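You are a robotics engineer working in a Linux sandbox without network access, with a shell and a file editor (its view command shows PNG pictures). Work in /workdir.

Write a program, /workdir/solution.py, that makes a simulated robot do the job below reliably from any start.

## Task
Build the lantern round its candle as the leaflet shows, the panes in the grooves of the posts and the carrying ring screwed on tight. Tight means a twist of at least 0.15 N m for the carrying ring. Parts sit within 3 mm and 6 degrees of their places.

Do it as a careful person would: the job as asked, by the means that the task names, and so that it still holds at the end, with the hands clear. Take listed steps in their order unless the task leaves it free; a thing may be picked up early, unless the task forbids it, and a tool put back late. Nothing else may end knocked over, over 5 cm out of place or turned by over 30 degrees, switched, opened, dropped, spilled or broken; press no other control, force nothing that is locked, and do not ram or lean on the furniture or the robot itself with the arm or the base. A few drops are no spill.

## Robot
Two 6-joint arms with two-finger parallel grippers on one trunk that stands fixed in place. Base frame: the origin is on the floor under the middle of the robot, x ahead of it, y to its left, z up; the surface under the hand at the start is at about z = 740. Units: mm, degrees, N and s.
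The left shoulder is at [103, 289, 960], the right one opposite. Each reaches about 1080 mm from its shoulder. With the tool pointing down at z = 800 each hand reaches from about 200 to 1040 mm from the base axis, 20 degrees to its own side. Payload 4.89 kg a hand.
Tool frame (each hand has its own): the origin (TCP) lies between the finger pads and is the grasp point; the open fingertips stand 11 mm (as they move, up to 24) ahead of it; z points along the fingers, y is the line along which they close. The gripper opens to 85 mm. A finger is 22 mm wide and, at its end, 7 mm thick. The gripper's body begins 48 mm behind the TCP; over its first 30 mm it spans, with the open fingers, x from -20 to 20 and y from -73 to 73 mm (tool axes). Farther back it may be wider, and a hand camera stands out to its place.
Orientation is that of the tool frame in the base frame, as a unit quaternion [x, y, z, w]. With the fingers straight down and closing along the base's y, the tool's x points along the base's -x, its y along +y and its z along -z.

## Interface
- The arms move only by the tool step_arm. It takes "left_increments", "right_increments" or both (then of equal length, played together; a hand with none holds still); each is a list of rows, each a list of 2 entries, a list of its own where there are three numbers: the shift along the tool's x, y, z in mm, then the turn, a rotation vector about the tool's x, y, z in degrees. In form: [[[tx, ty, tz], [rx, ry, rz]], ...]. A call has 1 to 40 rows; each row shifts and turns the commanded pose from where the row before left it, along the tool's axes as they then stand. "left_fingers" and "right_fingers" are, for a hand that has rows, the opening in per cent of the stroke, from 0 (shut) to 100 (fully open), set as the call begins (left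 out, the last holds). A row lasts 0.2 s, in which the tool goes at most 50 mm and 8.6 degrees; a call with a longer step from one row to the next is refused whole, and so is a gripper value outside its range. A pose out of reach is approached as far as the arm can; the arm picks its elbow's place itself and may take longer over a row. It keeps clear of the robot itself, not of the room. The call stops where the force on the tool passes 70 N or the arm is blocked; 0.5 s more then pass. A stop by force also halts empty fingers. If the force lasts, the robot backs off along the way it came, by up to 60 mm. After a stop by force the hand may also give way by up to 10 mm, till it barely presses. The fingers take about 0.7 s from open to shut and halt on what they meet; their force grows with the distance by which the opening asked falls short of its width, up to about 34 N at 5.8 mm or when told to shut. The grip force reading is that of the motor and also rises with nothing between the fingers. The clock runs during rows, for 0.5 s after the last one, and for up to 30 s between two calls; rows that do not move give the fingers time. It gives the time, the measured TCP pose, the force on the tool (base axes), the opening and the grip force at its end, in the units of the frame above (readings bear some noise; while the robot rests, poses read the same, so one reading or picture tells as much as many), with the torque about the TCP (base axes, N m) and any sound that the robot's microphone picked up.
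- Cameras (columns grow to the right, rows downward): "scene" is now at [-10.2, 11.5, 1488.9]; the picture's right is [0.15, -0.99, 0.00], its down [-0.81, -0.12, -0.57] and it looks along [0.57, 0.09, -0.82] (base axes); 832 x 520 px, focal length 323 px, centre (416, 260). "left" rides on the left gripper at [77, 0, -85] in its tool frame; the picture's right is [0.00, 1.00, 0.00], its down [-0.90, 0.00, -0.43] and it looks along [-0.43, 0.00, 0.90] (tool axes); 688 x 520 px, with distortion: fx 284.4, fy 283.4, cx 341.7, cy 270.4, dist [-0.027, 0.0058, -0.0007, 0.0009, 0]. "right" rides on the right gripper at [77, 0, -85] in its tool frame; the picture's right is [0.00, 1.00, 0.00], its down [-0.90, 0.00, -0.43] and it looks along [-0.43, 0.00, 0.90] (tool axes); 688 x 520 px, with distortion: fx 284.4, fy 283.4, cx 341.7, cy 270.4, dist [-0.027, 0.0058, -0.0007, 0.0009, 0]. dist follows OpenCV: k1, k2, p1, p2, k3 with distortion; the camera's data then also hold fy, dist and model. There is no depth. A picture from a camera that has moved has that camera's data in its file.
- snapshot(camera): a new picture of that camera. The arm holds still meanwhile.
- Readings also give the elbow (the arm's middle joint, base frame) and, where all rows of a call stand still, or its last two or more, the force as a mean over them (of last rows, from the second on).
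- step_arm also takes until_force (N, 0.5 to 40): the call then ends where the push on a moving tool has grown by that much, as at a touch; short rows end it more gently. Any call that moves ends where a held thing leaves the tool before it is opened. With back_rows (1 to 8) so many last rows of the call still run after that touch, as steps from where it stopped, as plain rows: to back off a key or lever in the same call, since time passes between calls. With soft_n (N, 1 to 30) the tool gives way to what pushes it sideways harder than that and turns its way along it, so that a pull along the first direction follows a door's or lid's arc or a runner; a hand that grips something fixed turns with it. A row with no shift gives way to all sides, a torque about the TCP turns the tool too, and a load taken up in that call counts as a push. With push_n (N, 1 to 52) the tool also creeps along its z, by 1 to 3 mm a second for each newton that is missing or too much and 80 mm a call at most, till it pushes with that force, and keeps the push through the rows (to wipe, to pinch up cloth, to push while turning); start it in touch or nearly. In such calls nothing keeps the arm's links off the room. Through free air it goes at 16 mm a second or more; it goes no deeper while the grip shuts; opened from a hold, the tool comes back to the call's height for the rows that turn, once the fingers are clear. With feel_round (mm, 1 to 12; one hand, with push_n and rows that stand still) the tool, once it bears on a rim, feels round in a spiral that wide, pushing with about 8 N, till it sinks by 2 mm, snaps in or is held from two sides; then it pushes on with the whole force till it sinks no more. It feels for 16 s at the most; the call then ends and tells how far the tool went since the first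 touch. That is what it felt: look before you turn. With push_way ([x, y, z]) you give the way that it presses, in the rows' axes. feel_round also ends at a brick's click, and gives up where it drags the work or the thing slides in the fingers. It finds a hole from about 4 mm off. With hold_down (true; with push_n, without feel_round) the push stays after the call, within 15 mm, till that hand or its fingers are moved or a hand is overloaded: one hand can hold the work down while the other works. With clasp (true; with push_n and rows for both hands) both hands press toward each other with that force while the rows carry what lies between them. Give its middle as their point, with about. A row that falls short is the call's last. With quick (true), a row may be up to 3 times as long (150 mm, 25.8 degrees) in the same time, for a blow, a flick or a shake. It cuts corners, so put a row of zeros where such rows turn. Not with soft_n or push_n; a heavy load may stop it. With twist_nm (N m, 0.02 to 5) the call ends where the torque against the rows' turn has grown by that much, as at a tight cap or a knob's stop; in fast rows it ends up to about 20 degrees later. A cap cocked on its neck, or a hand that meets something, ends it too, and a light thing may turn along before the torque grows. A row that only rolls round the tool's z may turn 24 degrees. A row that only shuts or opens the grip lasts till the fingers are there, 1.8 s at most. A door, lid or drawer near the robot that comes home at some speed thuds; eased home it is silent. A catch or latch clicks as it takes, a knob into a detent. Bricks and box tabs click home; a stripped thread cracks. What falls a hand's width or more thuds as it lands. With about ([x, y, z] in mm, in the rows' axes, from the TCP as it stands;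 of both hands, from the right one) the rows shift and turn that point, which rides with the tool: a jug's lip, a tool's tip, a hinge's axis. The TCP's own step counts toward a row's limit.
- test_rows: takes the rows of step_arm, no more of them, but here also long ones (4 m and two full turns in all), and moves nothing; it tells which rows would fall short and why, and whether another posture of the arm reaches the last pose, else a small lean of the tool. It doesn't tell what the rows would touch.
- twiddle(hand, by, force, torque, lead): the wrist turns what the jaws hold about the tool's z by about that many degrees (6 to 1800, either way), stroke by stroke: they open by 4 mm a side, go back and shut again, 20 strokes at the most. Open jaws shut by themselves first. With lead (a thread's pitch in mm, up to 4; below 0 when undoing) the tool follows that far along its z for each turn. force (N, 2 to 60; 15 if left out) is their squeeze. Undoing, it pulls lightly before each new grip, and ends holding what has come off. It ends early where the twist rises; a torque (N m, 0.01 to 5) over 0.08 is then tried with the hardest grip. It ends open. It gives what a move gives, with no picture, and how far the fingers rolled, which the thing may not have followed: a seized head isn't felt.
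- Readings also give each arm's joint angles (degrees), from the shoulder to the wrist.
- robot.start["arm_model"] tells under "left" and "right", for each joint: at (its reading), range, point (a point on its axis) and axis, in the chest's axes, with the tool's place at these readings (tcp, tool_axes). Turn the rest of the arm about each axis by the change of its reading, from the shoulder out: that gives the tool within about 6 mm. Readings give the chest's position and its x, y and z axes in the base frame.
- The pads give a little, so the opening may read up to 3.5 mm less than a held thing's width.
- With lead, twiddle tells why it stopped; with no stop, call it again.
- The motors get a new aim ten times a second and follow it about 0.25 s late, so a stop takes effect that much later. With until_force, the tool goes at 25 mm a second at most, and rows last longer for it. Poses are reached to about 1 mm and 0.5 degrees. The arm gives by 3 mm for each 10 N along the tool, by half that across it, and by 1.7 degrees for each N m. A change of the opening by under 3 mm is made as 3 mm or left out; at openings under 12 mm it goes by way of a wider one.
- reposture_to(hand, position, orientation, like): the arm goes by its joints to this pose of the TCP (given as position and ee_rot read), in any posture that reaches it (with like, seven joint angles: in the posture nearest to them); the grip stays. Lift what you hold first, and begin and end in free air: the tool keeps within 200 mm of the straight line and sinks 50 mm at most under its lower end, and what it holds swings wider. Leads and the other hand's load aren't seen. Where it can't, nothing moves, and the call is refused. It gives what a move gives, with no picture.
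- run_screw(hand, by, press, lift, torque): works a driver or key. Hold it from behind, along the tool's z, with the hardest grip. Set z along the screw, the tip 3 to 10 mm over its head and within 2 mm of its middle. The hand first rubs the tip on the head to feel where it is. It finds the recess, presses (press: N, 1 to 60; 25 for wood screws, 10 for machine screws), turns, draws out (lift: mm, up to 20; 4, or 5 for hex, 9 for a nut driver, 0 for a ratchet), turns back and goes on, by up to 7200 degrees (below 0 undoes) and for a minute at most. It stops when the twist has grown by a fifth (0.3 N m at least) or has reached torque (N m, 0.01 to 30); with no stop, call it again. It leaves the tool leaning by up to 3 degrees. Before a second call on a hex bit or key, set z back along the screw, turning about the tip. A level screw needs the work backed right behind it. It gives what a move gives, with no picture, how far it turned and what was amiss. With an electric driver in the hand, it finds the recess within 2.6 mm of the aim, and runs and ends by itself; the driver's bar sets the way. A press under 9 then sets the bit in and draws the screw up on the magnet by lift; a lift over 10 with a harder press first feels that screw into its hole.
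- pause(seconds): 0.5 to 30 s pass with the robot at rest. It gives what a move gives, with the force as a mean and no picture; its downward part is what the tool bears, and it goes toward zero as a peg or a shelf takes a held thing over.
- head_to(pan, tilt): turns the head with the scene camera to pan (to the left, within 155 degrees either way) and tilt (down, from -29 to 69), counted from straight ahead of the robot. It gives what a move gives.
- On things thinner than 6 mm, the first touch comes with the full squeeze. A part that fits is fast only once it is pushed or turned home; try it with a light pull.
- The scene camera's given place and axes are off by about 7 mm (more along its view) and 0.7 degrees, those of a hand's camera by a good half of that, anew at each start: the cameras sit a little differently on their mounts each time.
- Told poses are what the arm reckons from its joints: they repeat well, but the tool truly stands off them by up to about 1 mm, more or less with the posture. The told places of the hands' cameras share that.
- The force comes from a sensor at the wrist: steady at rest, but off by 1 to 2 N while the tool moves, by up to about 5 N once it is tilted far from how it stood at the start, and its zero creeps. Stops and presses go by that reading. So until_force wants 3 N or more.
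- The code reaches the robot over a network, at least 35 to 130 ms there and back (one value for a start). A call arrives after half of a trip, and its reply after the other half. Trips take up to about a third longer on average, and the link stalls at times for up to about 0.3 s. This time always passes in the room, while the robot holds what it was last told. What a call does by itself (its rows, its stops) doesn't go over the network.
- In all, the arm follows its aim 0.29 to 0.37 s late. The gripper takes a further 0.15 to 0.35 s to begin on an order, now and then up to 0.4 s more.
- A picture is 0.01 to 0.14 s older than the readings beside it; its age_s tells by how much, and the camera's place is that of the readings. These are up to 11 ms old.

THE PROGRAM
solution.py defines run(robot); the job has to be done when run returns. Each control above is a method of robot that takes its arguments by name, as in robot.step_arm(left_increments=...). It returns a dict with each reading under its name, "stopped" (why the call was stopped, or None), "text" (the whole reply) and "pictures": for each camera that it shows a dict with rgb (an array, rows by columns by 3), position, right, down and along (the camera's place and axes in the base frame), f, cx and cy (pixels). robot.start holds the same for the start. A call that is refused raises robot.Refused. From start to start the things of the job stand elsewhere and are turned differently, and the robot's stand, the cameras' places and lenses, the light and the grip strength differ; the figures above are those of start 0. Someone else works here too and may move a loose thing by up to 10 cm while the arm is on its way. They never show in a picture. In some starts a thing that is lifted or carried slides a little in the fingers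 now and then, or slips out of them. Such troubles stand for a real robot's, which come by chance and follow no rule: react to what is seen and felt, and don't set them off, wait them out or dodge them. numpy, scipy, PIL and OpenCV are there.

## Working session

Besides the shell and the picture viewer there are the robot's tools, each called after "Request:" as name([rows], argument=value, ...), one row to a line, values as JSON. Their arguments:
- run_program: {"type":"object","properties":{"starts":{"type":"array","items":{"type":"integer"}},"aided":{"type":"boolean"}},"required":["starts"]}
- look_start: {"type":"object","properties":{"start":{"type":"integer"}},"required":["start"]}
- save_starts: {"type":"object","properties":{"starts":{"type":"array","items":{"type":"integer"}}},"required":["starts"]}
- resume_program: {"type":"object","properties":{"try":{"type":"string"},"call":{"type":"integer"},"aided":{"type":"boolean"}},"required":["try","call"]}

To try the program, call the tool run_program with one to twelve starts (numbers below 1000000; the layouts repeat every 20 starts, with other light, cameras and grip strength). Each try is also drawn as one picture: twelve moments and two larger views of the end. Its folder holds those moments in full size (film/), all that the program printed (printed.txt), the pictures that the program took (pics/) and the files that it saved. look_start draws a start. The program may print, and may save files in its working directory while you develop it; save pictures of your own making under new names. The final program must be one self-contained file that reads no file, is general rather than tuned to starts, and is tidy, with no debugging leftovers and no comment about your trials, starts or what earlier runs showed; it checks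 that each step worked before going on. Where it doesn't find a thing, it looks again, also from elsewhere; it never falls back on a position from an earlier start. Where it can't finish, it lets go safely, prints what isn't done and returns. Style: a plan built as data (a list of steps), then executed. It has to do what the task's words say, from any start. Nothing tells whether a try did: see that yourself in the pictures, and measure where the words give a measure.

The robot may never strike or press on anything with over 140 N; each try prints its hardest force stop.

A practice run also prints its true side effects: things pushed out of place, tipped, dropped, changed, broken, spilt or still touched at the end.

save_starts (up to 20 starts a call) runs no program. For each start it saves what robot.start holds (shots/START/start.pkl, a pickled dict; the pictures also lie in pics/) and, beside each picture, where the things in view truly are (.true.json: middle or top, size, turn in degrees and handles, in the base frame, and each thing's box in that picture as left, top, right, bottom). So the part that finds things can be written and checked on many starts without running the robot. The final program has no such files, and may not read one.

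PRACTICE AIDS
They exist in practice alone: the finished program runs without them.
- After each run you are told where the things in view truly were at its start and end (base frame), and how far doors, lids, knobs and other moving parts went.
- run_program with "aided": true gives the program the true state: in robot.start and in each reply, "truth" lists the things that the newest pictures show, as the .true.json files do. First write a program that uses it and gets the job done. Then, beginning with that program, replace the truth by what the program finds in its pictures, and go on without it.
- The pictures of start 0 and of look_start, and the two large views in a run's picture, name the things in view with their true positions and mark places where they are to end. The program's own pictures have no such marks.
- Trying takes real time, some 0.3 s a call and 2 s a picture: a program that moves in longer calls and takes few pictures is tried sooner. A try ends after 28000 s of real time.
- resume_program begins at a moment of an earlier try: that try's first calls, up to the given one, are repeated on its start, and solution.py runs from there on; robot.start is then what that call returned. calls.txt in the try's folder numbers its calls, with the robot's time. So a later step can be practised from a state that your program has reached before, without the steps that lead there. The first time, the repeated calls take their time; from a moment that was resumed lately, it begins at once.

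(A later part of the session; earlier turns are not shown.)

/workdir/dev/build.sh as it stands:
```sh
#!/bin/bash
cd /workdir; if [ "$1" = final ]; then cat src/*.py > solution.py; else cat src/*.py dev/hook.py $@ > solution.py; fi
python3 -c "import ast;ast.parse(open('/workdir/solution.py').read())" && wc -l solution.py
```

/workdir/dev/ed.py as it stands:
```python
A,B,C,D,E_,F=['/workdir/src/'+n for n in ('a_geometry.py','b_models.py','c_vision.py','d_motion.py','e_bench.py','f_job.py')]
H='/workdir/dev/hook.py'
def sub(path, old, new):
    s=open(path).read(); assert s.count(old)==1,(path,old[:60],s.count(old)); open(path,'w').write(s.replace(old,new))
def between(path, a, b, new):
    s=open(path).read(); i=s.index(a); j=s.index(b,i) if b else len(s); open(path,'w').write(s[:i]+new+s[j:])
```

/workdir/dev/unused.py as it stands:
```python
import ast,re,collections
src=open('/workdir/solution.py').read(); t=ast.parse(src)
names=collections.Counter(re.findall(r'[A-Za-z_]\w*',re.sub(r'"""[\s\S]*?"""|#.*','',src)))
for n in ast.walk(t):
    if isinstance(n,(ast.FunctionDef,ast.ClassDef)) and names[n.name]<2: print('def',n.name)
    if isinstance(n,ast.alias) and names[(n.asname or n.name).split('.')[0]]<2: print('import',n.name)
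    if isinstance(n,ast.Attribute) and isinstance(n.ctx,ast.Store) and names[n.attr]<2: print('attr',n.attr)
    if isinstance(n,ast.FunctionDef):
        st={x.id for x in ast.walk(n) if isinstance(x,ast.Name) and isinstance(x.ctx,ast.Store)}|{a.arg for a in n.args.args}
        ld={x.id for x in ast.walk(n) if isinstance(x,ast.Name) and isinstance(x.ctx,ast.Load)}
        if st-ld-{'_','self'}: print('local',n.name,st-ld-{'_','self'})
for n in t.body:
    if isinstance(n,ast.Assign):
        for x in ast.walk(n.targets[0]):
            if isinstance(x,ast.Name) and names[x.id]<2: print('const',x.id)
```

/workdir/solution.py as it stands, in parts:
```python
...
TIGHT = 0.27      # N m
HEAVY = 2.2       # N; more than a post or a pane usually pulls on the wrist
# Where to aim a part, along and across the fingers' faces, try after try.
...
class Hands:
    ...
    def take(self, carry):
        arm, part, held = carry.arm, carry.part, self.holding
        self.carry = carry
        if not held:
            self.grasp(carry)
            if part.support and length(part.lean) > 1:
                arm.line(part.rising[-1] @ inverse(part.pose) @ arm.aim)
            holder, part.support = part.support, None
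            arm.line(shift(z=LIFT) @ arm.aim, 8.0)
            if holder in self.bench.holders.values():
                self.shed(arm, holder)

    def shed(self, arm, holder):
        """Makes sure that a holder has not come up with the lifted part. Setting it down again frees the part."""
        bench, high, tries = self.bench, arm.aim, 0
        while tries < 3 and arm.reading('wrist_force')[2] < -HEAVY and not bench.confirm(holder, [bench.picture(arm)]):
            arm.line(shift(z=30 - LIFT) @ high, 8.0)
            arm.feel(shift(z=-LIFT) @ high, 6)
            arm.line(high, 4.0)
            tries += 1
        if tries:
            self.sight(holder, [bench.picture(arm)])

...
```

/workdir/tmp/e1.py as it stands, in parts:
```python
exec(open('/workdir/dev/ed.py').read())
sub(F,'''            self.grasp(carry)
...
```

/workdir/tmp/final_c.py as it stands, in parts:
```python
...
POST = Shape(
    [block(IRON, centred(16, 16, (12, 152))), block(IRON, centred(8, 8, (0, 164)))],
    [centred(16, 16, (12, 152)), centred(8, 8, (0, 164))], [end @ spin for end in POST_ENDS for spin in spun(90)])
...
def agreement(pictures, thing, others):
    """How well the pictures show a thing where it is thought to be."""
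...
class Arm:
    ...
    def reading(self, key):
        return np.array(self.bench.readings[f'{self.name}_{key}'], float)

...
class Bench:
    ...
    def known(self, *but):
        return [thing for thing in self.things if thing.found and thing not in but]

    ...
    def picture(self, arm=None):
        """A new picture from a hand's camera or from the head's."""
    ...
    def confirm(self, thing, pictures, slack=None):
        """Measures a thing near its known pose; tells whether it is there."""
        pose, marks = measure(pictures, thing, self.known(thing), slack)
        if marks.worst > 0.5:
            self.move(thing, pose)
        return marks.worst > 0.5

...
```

```bash
cd /workdir; cat > tmp/e2.py <<'F'
exec(open('/workdir/dev/ed.py').read())
sub(F,'''            if holder in self.bench.holders.values():
''','''            if holder is self.bench.holders[POST]:
''')
sub(F,'''        """Makes sure that a holder has not come up with the lifted part. Setting it down again frees the part."""
''','''        """Makes sure that the holder has not come up with a lifted post. Setting it down again frees the post."""
''')
sub(F,'''        while tries < 3 and arm.reading('wrist_force')[2] < -HEAVY and not bench.confirm(holder, [bench.picture(arm)]):
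''','''        while (tries < 3 and arm.reading('wrist_force')[2] < -HEAVY
               and agreement([bench.picture(arm)], holder, bench.known(holder)).outline < 0.5):
''')
sub(F,'more than a post or a pane usually pulls on the wrist','more than a post alone pulls on the wrist')
F
python3 tmp/e2.py; cp -r src tmp/src_v12; dev/build.sh final; cp solution.py tmp/final_d.py; diff tmp/final_c.py solution.py; awk 'length>120' solution.py; python3 dev/unused.py
```

```text
2129 solution.py
377c377
<                PANE_TOPS + grips(4, TWO_WAYS, 130, (0, 25, 50), (0, 9, 17), ends=PANE_EDGES, cost=80),
---
>                PANE_TOPS + grips(4, TWO_WAYS, 130, (0, 25, 50), (0, 9, 17, 22), ends=PANE_EDGES, cost=80),
1522a1523
> HEAVY = 2.2       # N; more than a post alone pulls on the wrist
1705c1706
<             part.support = None
---
>             holder, part.support = part.support, None
1706a1708,1721
>             if holder is self.bench.holders[POST]:
>                 self.shed(arm, holder)
> 
>     def shed(self, arm, holder):
>         """Makes sure that the holder has not come up with a lifted post. Setting it down again frees the post."""
>         bench, high, tries = self.bench, arm.aim, 0
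>         while (tries < 3 and arm.reading('wrist_force')[2] < -HEAVY
>                and agreement([bench.picture(arm)], holder, bench.known(holder)).outline < 0.5):
>             arm.line(shift(z=30 - LIFT) @ high, 8.0)
>             arm.feel(shift(z=-LIFT) @ high, 6)
>             arm.line(high, 4.0)
>             tries += 1
>         if tries:
>             self.sight(holder, [bench.picture(arm)])
def run
```

Request:
run_program(starts=[170,171,172,173,174,175,176,177,178,179,184,182])

```text
start 170: the program ran to its end; ended at 916 s after 385 calls; force stops 0; side effects: none; picture: runs/062_start170/film.png
truly, at the start (base frame, mm): battery candle middle [338.0, -487.0, 784.0], turned -93.0 degrees; corner post middle [433.0, 304.0, 838.0], turned -110.0 degrees; corner post middle [417.0, 259.0, 838.0], turned -110.0 degrees; corner post middle [400.0, 214.0, 838.0], turned -110.0 degrees; corner post middle [384.0, 169.0, 838.0], turned -110.0 degrees; framed pane middle [668.0, 226.0, 818.0], turned -16.0 degrees; framed pane middle [657.0, 190.0, 818.0], turned -16.0 degrees; framed pane middle [643.0, 142.0, 818.0], turned -16.0 degrees; framed pane middle [632.0, 105.0, 818.0], turned -16.0 degrees; lantern roof middle [399.0, -244.0, 778.0], turned -86.0 degrees; vent hood middle [466.0, -464.0, 745.0], turned -23.0 degrees; carrying ring middle [327.0, 75.0, 748.0], turned 105.0 degrees; leaflet middle [793.0, -356.0, 873.0], turned -110.0 degrees; pane holder middle [650.0, 166.0, 752.0], turned -106.0 degrees; lantern base middle [490.0, -50.0, 757.0], turned -90.0 degrees; post holder middle [408.0, 236.0, 754.0], turned -110.0 degrees
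truly, at the end (base frame, mm): battery candle middle [489.0, -50.0, 811.0], turned -99.0 degrees; corner post middle [440.0, 0.0, 836.0], turned -91.0 degrees; corner post middle [540.0, 0.0, 836.0], turned 179.0 degrees; corner post middle [440.0, -100.0, 836.0], turned 179.0 degrees; corner post middle [540.0, -100.0, 836.0], turned 179.0 degrees; framed pane middle [490.0, 0.0, 836.0], turned -1.0 degrees; framed pane middle [440.0, -50.0, 836.0], turned -91.0 degrees; framed pane middle [540.0, -50.0, 836.0], turned -91.0 degrees; framed pane middle [489.0, -100.0, 836.0], turned -1.0 degrees; lantern roof middle [490.0, -50.0, 945.0], turned -91.0 degrees; vent hood middle [490.0, -49.0, 970.0], turned -24.0 degrees; carrying ring middle [490.0, -50.0, 1001.0], turned -119.0 degrees
The lantern is built.

start 171: the program ran to its end; ended at 992 s after 387 calls; force stops 0; side effects: none; picture: runs/062_start171/film.png
truly, at the start (base frame, mm): battery candle middle [393.0, -53.0, 784.0], turned 96.0 degrees; corner post middle [407.0, 262.0, 838.0], turned -91.0 degrees; corner post middle [406.0, 214.0, 838.0], turned -91.0 degrees; corner post middle [406.0, 167.0, 838.0], turned -91.0 degrees; corner post middle [405.0, 119.0, 838.0], turned -91.0 degrees; framed pane middle [558.0, 242.0, 818.0], turned -1.0 degrees; framed pane middle [558.0, 204.0, 818.0], turned -1.0 degrees; framed pane middle [557.0, 154.0, 818.0], turned -1.0 degrees; framed pane middle [557.0, 116.0, 818.0], turned -1.0 degrees; lantern roof middle [520.0, -162.0, 778.0], turned -101.0 degrees; vent hood middle [478.0, -334.0, 745.0], turned -159.0 degrees; carrying ring middle [381.0, -305.0, 748.0], turned -73.0 degrees; pane holder middle [558.0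, 179.0, 752.0], turned -91.0 degrees; leaflet middle [812.0, -182.0, 873.0], turned -99.0 degrees; post holder middle [406.0, 190.0, 754.0], turned -91.0 degrees; lantern base middle [540.0, 0.0, 757.0], turned -90.0 degrees
truly, at the end (base frame, mm): battery candle middle [540.0, 0.0, 811.0], turned 76.0 degrees; corner post middle [490.0, 50.0, 836.0], turned -90.0 degrees; corner post middle [590.0, 50.0, 836.0], turned -1.0 degrees; corner post middle [490.0, -50.0, 836.0], turned -1.0 degrees; corner post middle [590.0, -50.0, 836.0], turned -1.0 degrees; framed pane middle [540.0, 50.0, 836.0], turned -1.0 degrees; framed pane middle [490.0, 1.0, 836.0], turned -91.0 degrees; framed pane middle [590.0, 0.0, 836.0], turned -91.0 degrees; framed pane middle [540.0, -50.0, 836.0], turned -1.0 degrees; lantern roof middle [540.0, 0.0, 945.0], turned -91.0 degrees; vent hood middle [539.0, 0.0, 970.0], turned -162.0 degrees; carrying ring middle [540.0, 0.0, 1001.0], turned -43.0 degrees
The lantern is built.

start 172: the program ran to its end; ended at 961 s after 394 calls; force stops 0; side effects: none; picture: runs/062_start172/film.png
truly, at the start (base frame, mm): battery candle middle [363.0, 42.0, 784.0], turned 119.0 degrees; corner post middle [347.0, 286.0, 838.0], turned -89.0 degrees; corner post middle [348.0, 238.0, 838.0], turned -89.0 degrees; corner post middle [349.0, 190.0, 838.0], turned -89.0 degrees; corner post middle [349.0, 142.0, 838.0], turned -89.0 degrees; framed pane middle [558.0, 247.0, 818.0], turned 25.0 degrees; framed pane middle [574.0, 212.0, 818.0], turned 25.0 degrees; framed pane middle [595.0, 167.0, 818.0], turned 25.0 degrees; framed pane middle [611.0, 132.0, 818.0], turned 25.0 degrees; lantern roof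 middle [463.0, -473.0, 778.0], turned 62.0 degrees; vent hood middle [425.0, -170.0, 745.0], turned -76.0 degrees; carrying ring middle [333.0, -136.0, 748.0], turned -32.0 degrees; leaflet middle [742.0, -320.0, 873.0], turned -107.0 degrees; pane holder middle [584.0, 189.0, 752.0], turned -65.0 degrees; post holder middle [348.0, 214.0, 754.0], turned -89.0 degrees; lantern base middle [490.0, -50.0, 757.0], turned -90.0 degrees
truly, at the end (base frame, mm): battery candle middle [490.0, -50.0, 811.0], turned 123.0 degrees; corner post middle [440.0, 0.0, 836.0], turned -91.0 degrees; corner post middle [540.0, 0.0, 836.0], turned -1.0 degrees; corner post middle [440.0, -100.0, 836.0], turned -1.0 degrees; corner post middle [540.0, -101.0, 836.0], turned -1.0 degrees; framed pane middle [490.0, 0.0, 836.0], turned -1.0 degrees; framed pane middle [440.0, -50.0, 836.0], turned 89.0 degrees; framed pane middle [540.0, -51.0, 836.0], turned 89.0 degrees; framed pane middle [489.0, -100.0, 836.0], turned -1.0 degrees; lantern roof middle [490.0, -50.0, 945.0], turned 89.0 degrees; vent hood middle [491.0, -50.0, 970.0], turned -104.0 degrees; carrying ring middle [490.0, -50.0, 1001.0], turned 130.0 degrees
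The lantern is built.

start 173: the program ran to its end; ended at 1089 s after 432 calls; force stops 0; side effects: none; picture: runs/062_start173/film.png
truly, at the start (base frame, mm): battery candle middle [379.0, 60.0, 784.0], turned 56.0 degrees; corner post middle [401.0, 403.0, 838.0], turned -98.0 degrees; corner post middle [394.0, 355.0, 838.0], turned -98.0 degrees; corner post middle [388.0, 308.0, 838.0], turned -98.0 degrees; corner post middle [381.0, 260.0, 838.0], turned -98.0 degrees; framed pane middle [617.0, 365.0, 818.0], turned 34.0 degrees; framed pane middle [638.0, 333.0, 818.0], turned 34.0 degrees; framed pane middle [665.0, 292.0, 818.0], turned 34.0 degrees; framed pane middle [686.0, 260.0, 818.0], turned 34.0 degrees; lantern roof middle [508.0, -294.0, 778.0], turned 18.0 degrees; vent hood middle [369.0, -44.0, 745.0], turned -137.0 degrees; carrying ring middle [552.0, -33.0, 748.0], turned 78.0 degrees; pane holder middle [651.0, 312.0, 752.0], turned -56.0 degrees; leaflet middle [854.0, -188.0, 873.0], turned -102.0 degrees; post holder middle [391.0, 331.0, 754.0], turned -98.0 degrees; lantern base middle [540.0, 100.0, 757.0], turned -90.0 degrees
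truly, at the end (base frame, mm): battery candle middle [540.0, 99.0, 811.0], turned 74.0 degrees; corner post middle [490.0, 150.0, 836.0], turned -1.0 degrees; corner post middle [590.0, 149.0, 836.0], turned 179.0 degrees; corner post middle [490.0, 50.0, 836.0], turned 179.0 degrees; corner post middle [590.0, 49.0, 836.0], turned 179.0 degrees; framed pane middle [540.0, 150.0, 836.0], turned -1.0 degrees; framed pane middle [490.0, 100.0, 836.0], turned 89.0 degrees; framed pane middle [590.0, 99.0, 836.0], turned 89.0 degrees; framed pane middle [540.0, 50.0, 836.0], turned -1.0 degrees; lantern roof middle [540.0, 100.0, 945.0], turned -1.0 degrees; vent hood middle [540.0, 99.0, 970.0], turned -139.0 degrees; carrying ring middle [540.0, 100.0, 1001.0], turned -37.0 degrees; post holder middle [391.0, 331.0, 754.0], turned -98.0 degrees
Trouble: the post slipped out of the fingers
Trouble: the carrying ring slipped out of the fingers
The lantern is built.

start 174: the program ran to its end; ended at 1064 s after 424 calls; force stops 0; side effects: none; picture: runs/062_start174/film.png
truly, at the start (base frame, mm): battery candle middle [575.0, -81.0, 784.0], turned -49.0 degrees; corner post middle [356.0, 298.0, 838.0], turned -90.0 degrees; corner post middle [356.0, 250.0, 838.0], turned -90.0 degrees; corner post middle [357.0, 202.0, 838.0], turned -90.0 degrees; corner post middle [357.0, 154.0, 838.0], turned -90.0 degrees; framed pane middle [572.0, 384.0, 818.0], turned -1.0 degrees; framed pane middle [571.0, 346.0, 818.0], turned -1.0 degrees; framed pane middle [570.0, 296.0, 818.0], turned -1.0 degrees; framed pane middle [569.0, 258.0, 818.0], turned -1.0 degrees; lantern roof middle [524.0, -209.0, 778.0], turned 101.0 degrees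; vent hood middle [354.0, -247.0, 745.0], turned -144.0 degrees; carrying ring middle [456.0, -380.0, 748.0], turned -99.0 degrees; pane holder middle [571.0, 321.0, 752.0], turned -91.0 degrees; leaflet middle [789.0, -183.0, 873.0], turned -106.0 degrees; post holder middle [357.0, 226.0, 754.0], turned -90.0 degrees; lantern base middle [540.0, 50.0, 757.0], turned -90.0 degrees
truly, at the end (base frame, mm): battery candle middle [540.0, 48.0, 811.0], turned -43.0 degrees; corner post middle [490.0, 100.0, 836.0], turned -91.0 degrees; corner post middle [590.0, 99.0, 836.0], turned -1.0 degrees; corner post middle [490.0, 0.0, 836.0], turned -1.0 degrees; corner post middle [590.0, -1.0, 836.0], turned -1.0 degrees; framed pane middle [540.0, 100.0, 836.0], turned -1.0 degrees; framed pane middle [490.0, 50.0, 836.0], turned -91.0 degrees; framed pane middle [590.0, 49.0, 836.0], turned -91.0 degrees; framed pane middle [539.0, 0.0, 836.0], turned -1.0 degrees; lantern roof middle [540.0, 50.0, 945.0], turned 89.0 degrees; vent hood middle [541.0, 50.0, 970.0], turned -152.0 degrees; carrying ring middle [540.0, 50.0, 1001.0], turned 127.0 degrees
Trouble: the fingers do not shut on the candle
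Trouble: the candle has moved
The lantern is built.

start 175: the program ran to its end; ended at 1002 s after 401 calls; force stops 0; side effects: none; picture: runs/062_start175/film.png
truly, at the start (base frame, mm): battery candle middle [577.0, -77.0, 784.0], turned 99.0 degrees; corner post middle [453.0, 361.0, 838.0], turned -86.0 degrees; corner post middle [456.0, 313.0, 838.0], turned -86.0 degrees; corner post middle [460.0, 265.0, 838.0], turned -86.0 degrees; corner post middle [464.0, 217.0, 838.0], turned -86.0 degrees; framed pane middle [592.0, 398.0, 818.0], turned 36.0 degrees; framed pane middle [615.0, 367.0, 818.0], turned 36.0 degrees; framed pane middle [644.0, 327.0, 818.0], turned 36.0 degrees; framed pane middle [666.0, 296.0, 818.0], turned 36.0 degrees; lantern roof middle [509.0, -279.0, 778.0], turned 42.0 degrees; vent hood middle [355.0, 189.0, 745.0], turned -11.0 degrees; carrying ring middle [469.0, -17.0, 748.0], turned -162.0 degrees; leaflet middle [790.0, -155.0, 873.0], turned -99.0 degrees; post holder middle [458.0, 289.0, 754.0], turned -86.0 degrees; pane holder middle [629.0, 347.0, 752.0], turned -54.0 degrees; lantern base middle [490.0, 100.0, 757.0], turned -90.0 degrees
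truly, at the end (base frame, mm): battery candle middle [490.0, 100.0, 811.0], turned 111.0 degrees; corner post middle [440.0, 150.0, 836.0], turned -91.0 degrees; corner post middle [540.0, 149.0, 836.0], turned 0.0 degrees; corner post middle [440.0, 50.0, 836.0], turned -1.0 degrees; corner post middle [540.0, 49.0, 836.0], turned -1.0 degrees; framed pane middle [491.0, 150.0, 836.0], turned -1.0 degrees; framed pane middle [440.0, 101.0, 836.0], turned 89.0 degrees; framed pane middle [540.0, 99.0, 836.0], turned 89.0 degrees; framed pane middle [490.0, 50.0, 836.0], turned -1.0 degrees; lantern roof middle [490.0, 100.0, 945.0], turned 89.0 degrees; vent hood middle [490.0, 100.0, 970.0], turned -17.0 degrees; carrying ring middle [490.0, 100.0, 1001.0], turned 139.0 degrees; post holder middle [458.0, 289.0, 754.0], turned -86.0 degrees
The lantern is built.

start 176: the program ran to its end; ended at 903 s after 364 calls; force stops 0; side effects: none; picture: runs/062_start176/film.png
truly, at the start (base frame, mm): battery candle middle [462.0, -63.0, 784.0], turned -8.0 degrees; corner post middle [501.0, 395.0, 838.0], turned -102.0 degrees; corner post middle [491.0, 348.0, 838.0], turned -102.0 degrees; corner post middle [480.0, 301.0, 838.0], turned -102.0 degrees; corner post middle [470.0, 254.0, 838.0], turned -102.0 degrees; framed pane middle [738.0, 399.0, 818.0], turned -27.0 degrees; framed pane middle [720.0, 365.0, 818.0], turned -27.0 degrees; framed pane middle [697.0, 321.0, 818.0], turned -27.0 degrees; framed pane middle [680.0, 287.0, 818.0], turned -27.0 degrees; lantern roof middle [604.0, -220.0, 778.0], turned 7.0 degrees; vent hood middle [575.0, -88.0, 745.0], turned -100.0 degrees; carrying ring middle [674.0, -75.0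, 748.0], turned -54.0 degrees; pane holder middle [709.0, 343.0, 752.0], turned -117.0 degrees; post holder middle [485.0, 324.0, 754.0], turned -102.0 degrees; lantern base middle [640.0, 50.0, 757.0], turned -90.0 degrees; leaflet middle [869.0, -296.0, 873.0], turned -102.0 degrees
truly, at the end (base frame, mm): battery candle middle [641.0, 49.0, 811.0], turned -20.0 degrees; corner post middle [590.0, 100.0, 836.0], turned -91.0 degrees; corner post middle [690.0, 99.0, 836.0], turned 179.0 degrees; corner post middle [590.0, 0.0, 836.0], turned 179.0 degrees; corner post middle [690.0, -1.0, 836.0], turned 179.0 degrees; framed pane middle [640.0, 100.0, 836.0], turned -1.0 degrees; framed pane middle [590.0, 50.0, 836.0], turned -91.0 degrees; framed pane middle [690.0, 49.0, 836.0], turned -91.0 degrees; framed pane middle [640.0, 0.0, 836.0], turned -1.0 degrees; lantern roof middle [640.0, 50.0, 945.0], turned -1.0 degrees; vent hood middle [640.0, 50.0, 970.0], turned -150.0 degrees; carrying ring middle [640.0, 50.0, 1001.0], turned 127.0 degrees; post holder middle [485.0, 324.0, 754.0], turned -102.0 degrees
The lantern is built.

start 177: the program ran to its end; ended at 1316 s after 497 calls; force stops 0; side effects: none; picture: runs/062_start177/film.png
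truly, at the start (base frame, mm): battery candle middle [433.0, -114.0, 784.0], turned 2.0 degrees; corner post middle [458.0, 120.0, 838.0], turned -96.0 degrees; corner post middle [453.0, 72.0, 838.0], turned -96.0 degrees; corner post middle [448.0, 25.0, 838.0], turned -96.0 degrees; corner post middle [444.0, -23.0, 838.0], turned -96.0 degrees; framed pane middle [768.0, 153.0, 818.0], turned -22.0 degrees; framed pane middle [753.0, 117.0, 818.0], turned -22.0 degrees; framed pane middle [734.0, 71.0, 818.0], turned -22.0 degrees; framed pane middle [720.0, 36.0, 818.0], turned -22.0 degrees; lantern roof middle [496.0, -406.0, 778.0], turned -8.0 degrees; vent hood middle [626.0, -276.0, 745.0], turned -139.0 degrees; carrying ring middle [404.0, -213.0, 748.0], turned -58.0 degrees; post holder middle [451.0, 49.0, 754.0], turned -96.0 degrees; pane holder middle [744.0, 94.0, 752.0], turned -112.0 degrees; lantern base middle [590.0, -100.0, 757.0], turned -90.0 degrees; leaflet middle [864.0, -420.0, 873.0], turned -98.0 degrees
truly, at the end (base frame, mm): battery candle middle [589.0, -100.0, 811.0], turned -6.0 degrees; corner post middle [540.0, -50.0, 836.0], turned -91.0 degrees; corner post middle [640.0, -50.0, 836.0], turned 0.0 degrees; corner post middle [540.0, -150.0, 836.0], turned 179.0 degrees; corner post middle [640.0, -150.0, 836.0], turned 179.0 degrees; framed pane middle [590.0, -50.0, 836.0], turned -1.0 degrees; framed pane middle [540.0, -99.0, 836.0], turned -91.0 degrees; framed pane middle [640.0, -100.0, 836.0], turned -91.0 degrees; framed pane middle [590.0, -150.0, 836.0], turned -1.0 degrees; lantern roof middle [590.0, -100.0, 945.0], turned -1.0 degrees; vent hood middle [590.0, -100.0, 970.0], turned -140.0 degrees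; carrying ring middle [590.0, -100.0, 1001.0], turned -50.0 degrees
Trouble: the pane has moved
Trouble: the carrying ring slipped out of the fingers
Trouble: the carrying ring slipped out of the fingers
Trouble: the carrying ring slipped out of the fingers
The lantern is built.

start 178: the program ran to its end; ended at 944 s after 384 calls; force stops 0; side effects: none; picture: runs/062_start178/film.png
truly, at the start (base frame, mm): battery candle middle [464.0, 22.0, 784.0], turned 127.0 degrees; corner post middle [487.0, 304.0, 838.0], turned -93.0 degrees; corner post middle [484.0, 256.0, 838.0], turned -93.0 degrees; corner post middle [482.0, 208.0, 838.0], turned -93.0 degrees; corner post middle [479.0, 160.0, 838.0], turned -93.0 degrees; framed pane middle [709.0, 259.0, 818.0], turned 1.0 degrees; framed pane middle [710.0, 221.0, 818.0], turned 1.0 degrees; framed pane middle [711.0, 171.0, 818.0], turned 1.0 degrees; framed pane middle [712.0, 133.0, 818.0], turned 1.0 degrees; lantern roof middle [547.0, -222.0, 778.0], turned -89.0 degrees; vent hood middle [388.0, -294.0, 745.0], turned -138.0 degrees; carrying ring middle [502.0, -413.0, 748.0], turned -94.0 degrees; leaflet middle [912.0, -295.0, 873.0], turned -103.0 degrees; pane holder middle [710.0, 196.0, 752.0], turned -89.0 degrees; lantern base middle [590.0, -50.0, 757.0], turned -90.0 degrees; post holder middle [483.0, 232.0, 754.0], turned -93.0 degrees
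truly, at the end (base frame, mm): battery candle middle [590.0, -49.0, 811.0], turned 120.0 degrees; corner post middle [540.0, 0.0, 836.0], turned -91.0 degrees; corner post middle [640.0, -1.0, 836.0], turned 179.0 degrees; corner post middle [540.0, -100.0, 836.0], turned -1.0 degrees; corner post middle [640.0, -101.0, 836.0], turned -1.0 degrees; framed pane middle [590.0, 0.0, 836.0], turned -1.0 degrees; framed pane middle [540.0, -49.0, 836.0], turned -91.0 degrees; framed pane middle [640.0, -50.0, 836.0], turned -91.0 degrees; framed pane middle [589.0, -100.0, 836.0], turned -1.0 degrees; lantern roof middle [590.0, -50.0, 945.0], turned -91.0 degrees; vent hood middle [590.0, -50.0, 970.0], turned -152.0 degrees; carrying ring middle [590.0, -50.0, 1001.0], turned -51.0 degrees
The lantern is built.

start 179: the program ran to its end; ended at 1014 s after 400 calls; force stops 0; side effects: none; picture: runs/062_start179/film.png
truly, at the start (base frame, mm): battery candle middle [343.0, -199.0, 784.0], turned -83.0 degrees; corner post middle [365.0, 376.0, 838.0], turned -97.0 degrees; corner post middle [359.0, 329.0, 838.0], turned -97.0 degrees; corner post middle [353.0, 281.0, 838.0], turned -97.0 degrees; corner post middle [347.0, 234.0, 838.0], turned -97.0 degrees; framed pane middle [569.0, 362.0, 818.0], turned -36.0 degrees; framed pane middle [547.0, 331.0, 818.0], turned -36.0 degrees; framed pane middle [518.0, 291.0, 818.0], turned -36.0 degrees; framed pane middle [495.0, 260.0, 818.0], turned -36.0 degrees; lantern roof middle [547.0, -161.0, 778.0], turned -52.0 degrees; vent hood middle [320.0, 39.0, 745.0], turned -93.0 degrees; carrying ring middle [372.0, -113.0, 748.0], turned -67.0 degrees; pane holder middle [532.0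, 311.0, 752.0], turned -126.0 degrees; leaflet middle [801.0, -206.0, 873.0], turned -99.0 degrees; post holder middle [356.0, 305.0, 754.0], turned -97.0 degrees; lantern base middle [490.0, 50.0, 757.0], turned -90.0 degrees
truly, at the end (base frame, mm): battery candle middle [490.0, 51.0, 811.0], turned -79.0 degrees; corner post middle [440.0, 100.0, 836.0], turned -91.0 degrees; corner post middle [540.0, 99.0, 836.0], turned 179.0 degrees; corner post middle [440.0, 0.0, 836.0], turned 179.0 degrees; corner post middle [540.0, -1.0, 836.0], turned 178.0 degrees; framed pane middle [490.0, 100.0, 836.0], turned -1.0 degrees; framed pane middle [440.0, 50.0, 836.0], turned -91.0 degrees; framed pane middle [540.0, 50.0, 836.0], turned -91.0 degrees; framed pane middle [490.0, 0.0, 836.0], turned -1.0 degrees; lantern roof middle [490.0, 50.0, 945.0], turned -91.0 degrees; vent hood middle [490.0, 50.0, 970.0], turned -92.0 degrees; carrying ring middle [490.0, 50.0, 1001.0], turned 143.0 degrees; post holder middle [356.0, 305.0, 754.0], turned -97.0 degrees; pane holder middle [532.0, 311.0, 752.0], turned -126.0 degrees
The lantern is built.

start 184: the program ran to its end; ended at 944 s after 396 calls; force stops 0; side effects: none; picture: runs/062_start184/film.png
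truly, at the start (base frame, mm): battery candle middle [432.0, -359.0, 784.0], turned -48.0 degrees; corner post middle [403.0, 303.0, 838.0], turned -76.0 degrees; corner post middle [415.0, 256.0, 838.0], turned -76.0 degrees; corner post middle [427.0, 210.0, 838.0], turned -76.0 degrees; corner post middle [439.0, 163.0, 838.0], turned -76.0 degrees; framed pane middle [605.0, 395.0, 818.0], turned -14.0 degrees; framed pane middle [595.0, 358.0, 818.0], turned -14.0 degrees; framed pane middle [583.0, 309.0, 818.0], turned -14.0 degrees; framed pane middle [574.0, 272.0, 818.0], turned -14.0 degrees; lantern roof middle [609.0, -184.0, 778.0], turned 170.0 degrees; vent hood middle [443.0, -232.0, 745.0], turned 56.0 degrees; carrying ring middle [368.0, -39.0, 748.0], turned 39.0 degrees; pane holder middle [589.0, 333.0, 752.0], turned -104.0 degrees; leaflet middle [833.0, -190.0, 873.0], turned -94.0 degrees; lantern base middle [540.0, 50.0, 757.0], turned -90.0 degrees; post holder middle [421.0, 233.0, 754.0], turned -76.0 degrees
truly, at the end (base frame, mm): battery candle middle [540.0, 50.0, 811.0], turned -51.0 degrees; corner post middle [490.0, 100.0, 836.0], turned -91.0 degrees; corner post middle [590.0, 99.0, 836.0], turned -1.0 degrees; corner post middle [490.0, 0.0, 836.0], turned -1.0 degrees; corner post middle [590.0, -1.0, 836.0], turned -1.0 degrees; framed pane middle [540.0, 100.0, 836.0], turned -1.0 degrees; framed pane middle [490.0, 51.0, 836.0], turned -91.0 degrees; framed pane middle [590.0, 50.0, 836.0], turned -91.0 degrees; framed pane middle [540.0, 0.0, 836.0], turned -1.0 degrees; lantern roof middle [540.0, 50.0, 945.0], turned 179.0 degrees; vent hood middle [540.0, 50.0, 970.0], turned 48.0 degrees; carrying ring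 middle [540.0, 50.0, 1001.0], turned -50.0 degrees
The lantern is built.

start 182: the program ran to its end; ended at 944 s after 395 calls; force stops 0; side effects: none; picture: runs/062_start182/film.png
truly, at the start (base frame, mm): battery candle middle [363.0, 15.0, 784.0], turned -121.0 degrees; corner post middle [339.0, 296.0, 838.0], turned -65.0 degrees; corner post middle [360.0, 252.0, 838.0], turned -65.0 degrees; corner post middle [380.0, 209.0, 838.0], turned -65.0 degrees; corner post middle [400.0, 165.0, 838.0], turned -65.0 degrees; framed pane middle [581.0, 297.0, 818.0], turned -17.0 degrees; framed pane middle [570.0, 261.0, 818.0], turned -17.0 degrees; framed pane middle [556.0, 213.0, 818.0], turned -17.0 degrees; framed pane middle [544.0, 177.0, 818.0], turned -17.0 degrees; lantern roof middle [417.0, -413.0, 778.0], turned 92.0 degrees; vent hood middle [515.0, -228.0, 745.0], turned 6.0 degrees; carrying ring middle [390.0, -132.0, 748.0], turned -81.0 degrees; leaflet middle [754.0, -221.0, 873.0], turned -109.0 degrees; pane holder middle [563.0, 237.0, 752.0], turned -107.0 degrees; lantern base middle [490.0, 0.0, 757.0], turned -90.0 degrees; post holder middle [370.0, 230.0, 754.0], turned -65.0 degrees
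truly, at the end (base frame, mm): battery candle middle [490.0, -1.0, 811.0], turned -104.0 degrees; corner post middle [440.0, 50.0, 836.0], turned -91.0 degrees; corner post middle [540.0, 49.0, 836.0], turned 0.0 degrees; corner post middle [440.0, -50.0, 836.0], turned -1.0 degrees; corner post middle [540.0, -51.0, 836.0], turned -1.0 degrees; framed pane middle [491.0, 50.0, 836.0], turned -1.0 degrees; framed pane middle [440.0, 1.0, 836.0], turned -91.0 degrees; framed pane middle [540.0, 0.0, 836.0], turned -91.0 degrees; framed pane middle [490.0, -50.0, 836.0], turned -1.0 degrees; lantern roof middle [490.0, 0.0, 945.0], turned 89.0 degrees; vent hood middle [490.0, 0.0, 970.0], turned -1.0 degrees; carrying ring middle [490.0, 0.0, 1001.0], turned 129.0 degrees
The lantern is built.
```

View /workdir/runs/062_start177/film.png

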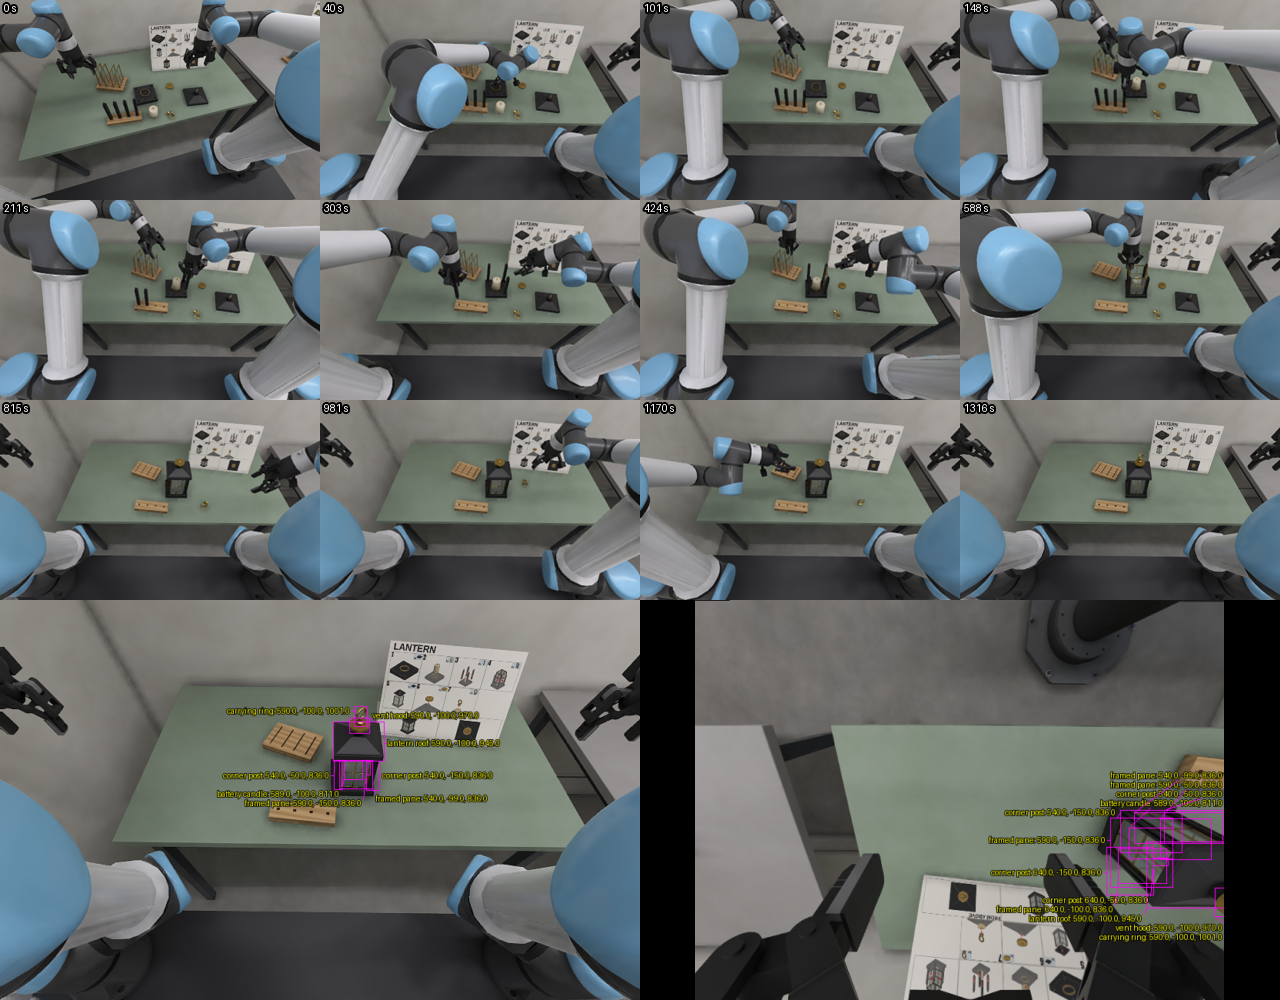

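```bash
cd /workdir; head -3 runs/062_start177/calls.txt | cut -c1-250; awk 'NR>=335' runs/062_start177/calls.txt | cut -c1-130 | head -130
```

```text
1 3.1 s step_arm
2 5.4 s step_arm
3 6.6 s head_to
335 883.1 s step_arm
336 886.2 s step_arm
337 890.2 s step_arm
338 890.3 s snapshot
339 892.2 s step_arm
340 894.6 s step_arm
341 895.9 s step_arm
342 896.7 s step_arm
343 898.5 s step_arm
344 899.7 s step_arm
345 901.3 s step_arm
346 903.4 s step_arm
347 903.4 s snapshot
348 906.7 s step_arm
349 910.9 s step_arm
350 914.6 s step_arm
351 914.6 s snapshot
352 921.6 s step_arm
353 921.6 s snapshot
354 923.2 s step_arm
355 927.2 s step_arm
356 928.6 s step_arm
357 931.7 s step_arm
358 934.7 s step_arm
359 938.4 s step_arm
360 943.2 s step_arm
361 943.2 s snapshot
362 946.7 s step_arm
363 946.7 s snapshot
364 949.4 s step_arm
365 949.5 s snapshot
366 981.5 s step_arm
367 981.5 s snapshot
368 984.4 s step_arm
369 984.5 s snapshot
370 991.4 s step_arm
371 991.5 s snapshot
372 1000.4 s step_arm
373 1000.5 s snapshot
374 1002.0 s step_arm
375 1002.9 s step_arm
376 1006.9 s step_arm
377 1008.7 s step_arm
378 1010.0 s step_arm
379 1011.4 s step_arm
380 1014.4 s step_arm
381 1019.4 s step_arm
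382 1019.4 s snapshot
383 1021.3 s step_arm
384 1023.7 s step_arm
385 1024.9 s step_arm
386 1026.8 s step_arm
387 1027.9 s step_arm
388 1029.2 s step_arm
389 1031.2 s step_arm
390 1031.2 s snapshot
391 1035.0 s step_arm
392 1039.2 s step_arm
393 1042.3 s step_arm
394 1042.3 s snapshot
395 1049.1 s step_arm
396 1049.1 s snapshot
397 1050.6 s step_arm
398 1054.6 s step_arm
399 1056.0 s step_arm
400 1058.5 s step_arm
401 1064.2 s step_arm
402 1067.8 s step_arm
403 1070.8 s step_arm
404 1070.8 s snapshot
405 1074.3 s step_arm
406 1074.4 s snapshot
407 1078.5 s step_arm
408 1078.5 s snapshot
409 1111.3 s step_arm
410 1111.4 s snapshot
411 1114.8 s step_arm
412 1114.9 s snapshot
413 1120.0 s step_arm
414 1120.1 s snapshot
415 1129.4 s step_arm
416 1129.5 s snapshot
417 1132.0 s step_arm
418 1136.0 s step_arm
419 1137.7 s step_arm
420 1138.9 s step_arm
421 1140.9 s step_arm
422 1144.0 s step_arm
423 1149.2 s step_arm
424 1149.2 s snapshot
425 1151.2 s step_arm
426 1153.6 s step_arm
427 1154.8 s step_arm
428 1156.7 s step_arm
429 1157.9 s step_arm
430 1159.2 s step_arm
431 1161.2 s step_arm
432 1161.2 s snapshot
433 1164.5 s step_arm
434 1168.8 s step_arm
435 1170.2 s step_arm
436 1173.9 s step_arm
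437 1173.9 s snapshot
438 1180.7 s step_arm
439 1180.8 s snapshot
440 1182.3 s step_arm
441 1186.4 s step_arm
442 1187.8 s step_arm
443 1190.8 s step_arm
444 1199.8 s step_arm
445 1201.0 s step_arm
446 1201.0 s snapshot
447 1201.1 s snapshot
448 1203.5 s step_arm
449 1205.9 s step_arm
450 1207.1 s step_arm
451 1207.9 s step_arm
452 1209.7 s step_arm
453 1211.0 s step_arm
454 1216.5 s step_arm
455 1217.9 s step_arm
456 1220.3 s step_arm
457 1221.9 s step_arm
458 1226.4 s step_arm
459 1228.4 s step_arm
460 1230.8 s step_arm
461 1232.4 s step_arm
462 1236.9 s step_arm
463 1238.4 s step_arm
464 1240.8 s step_arm
```

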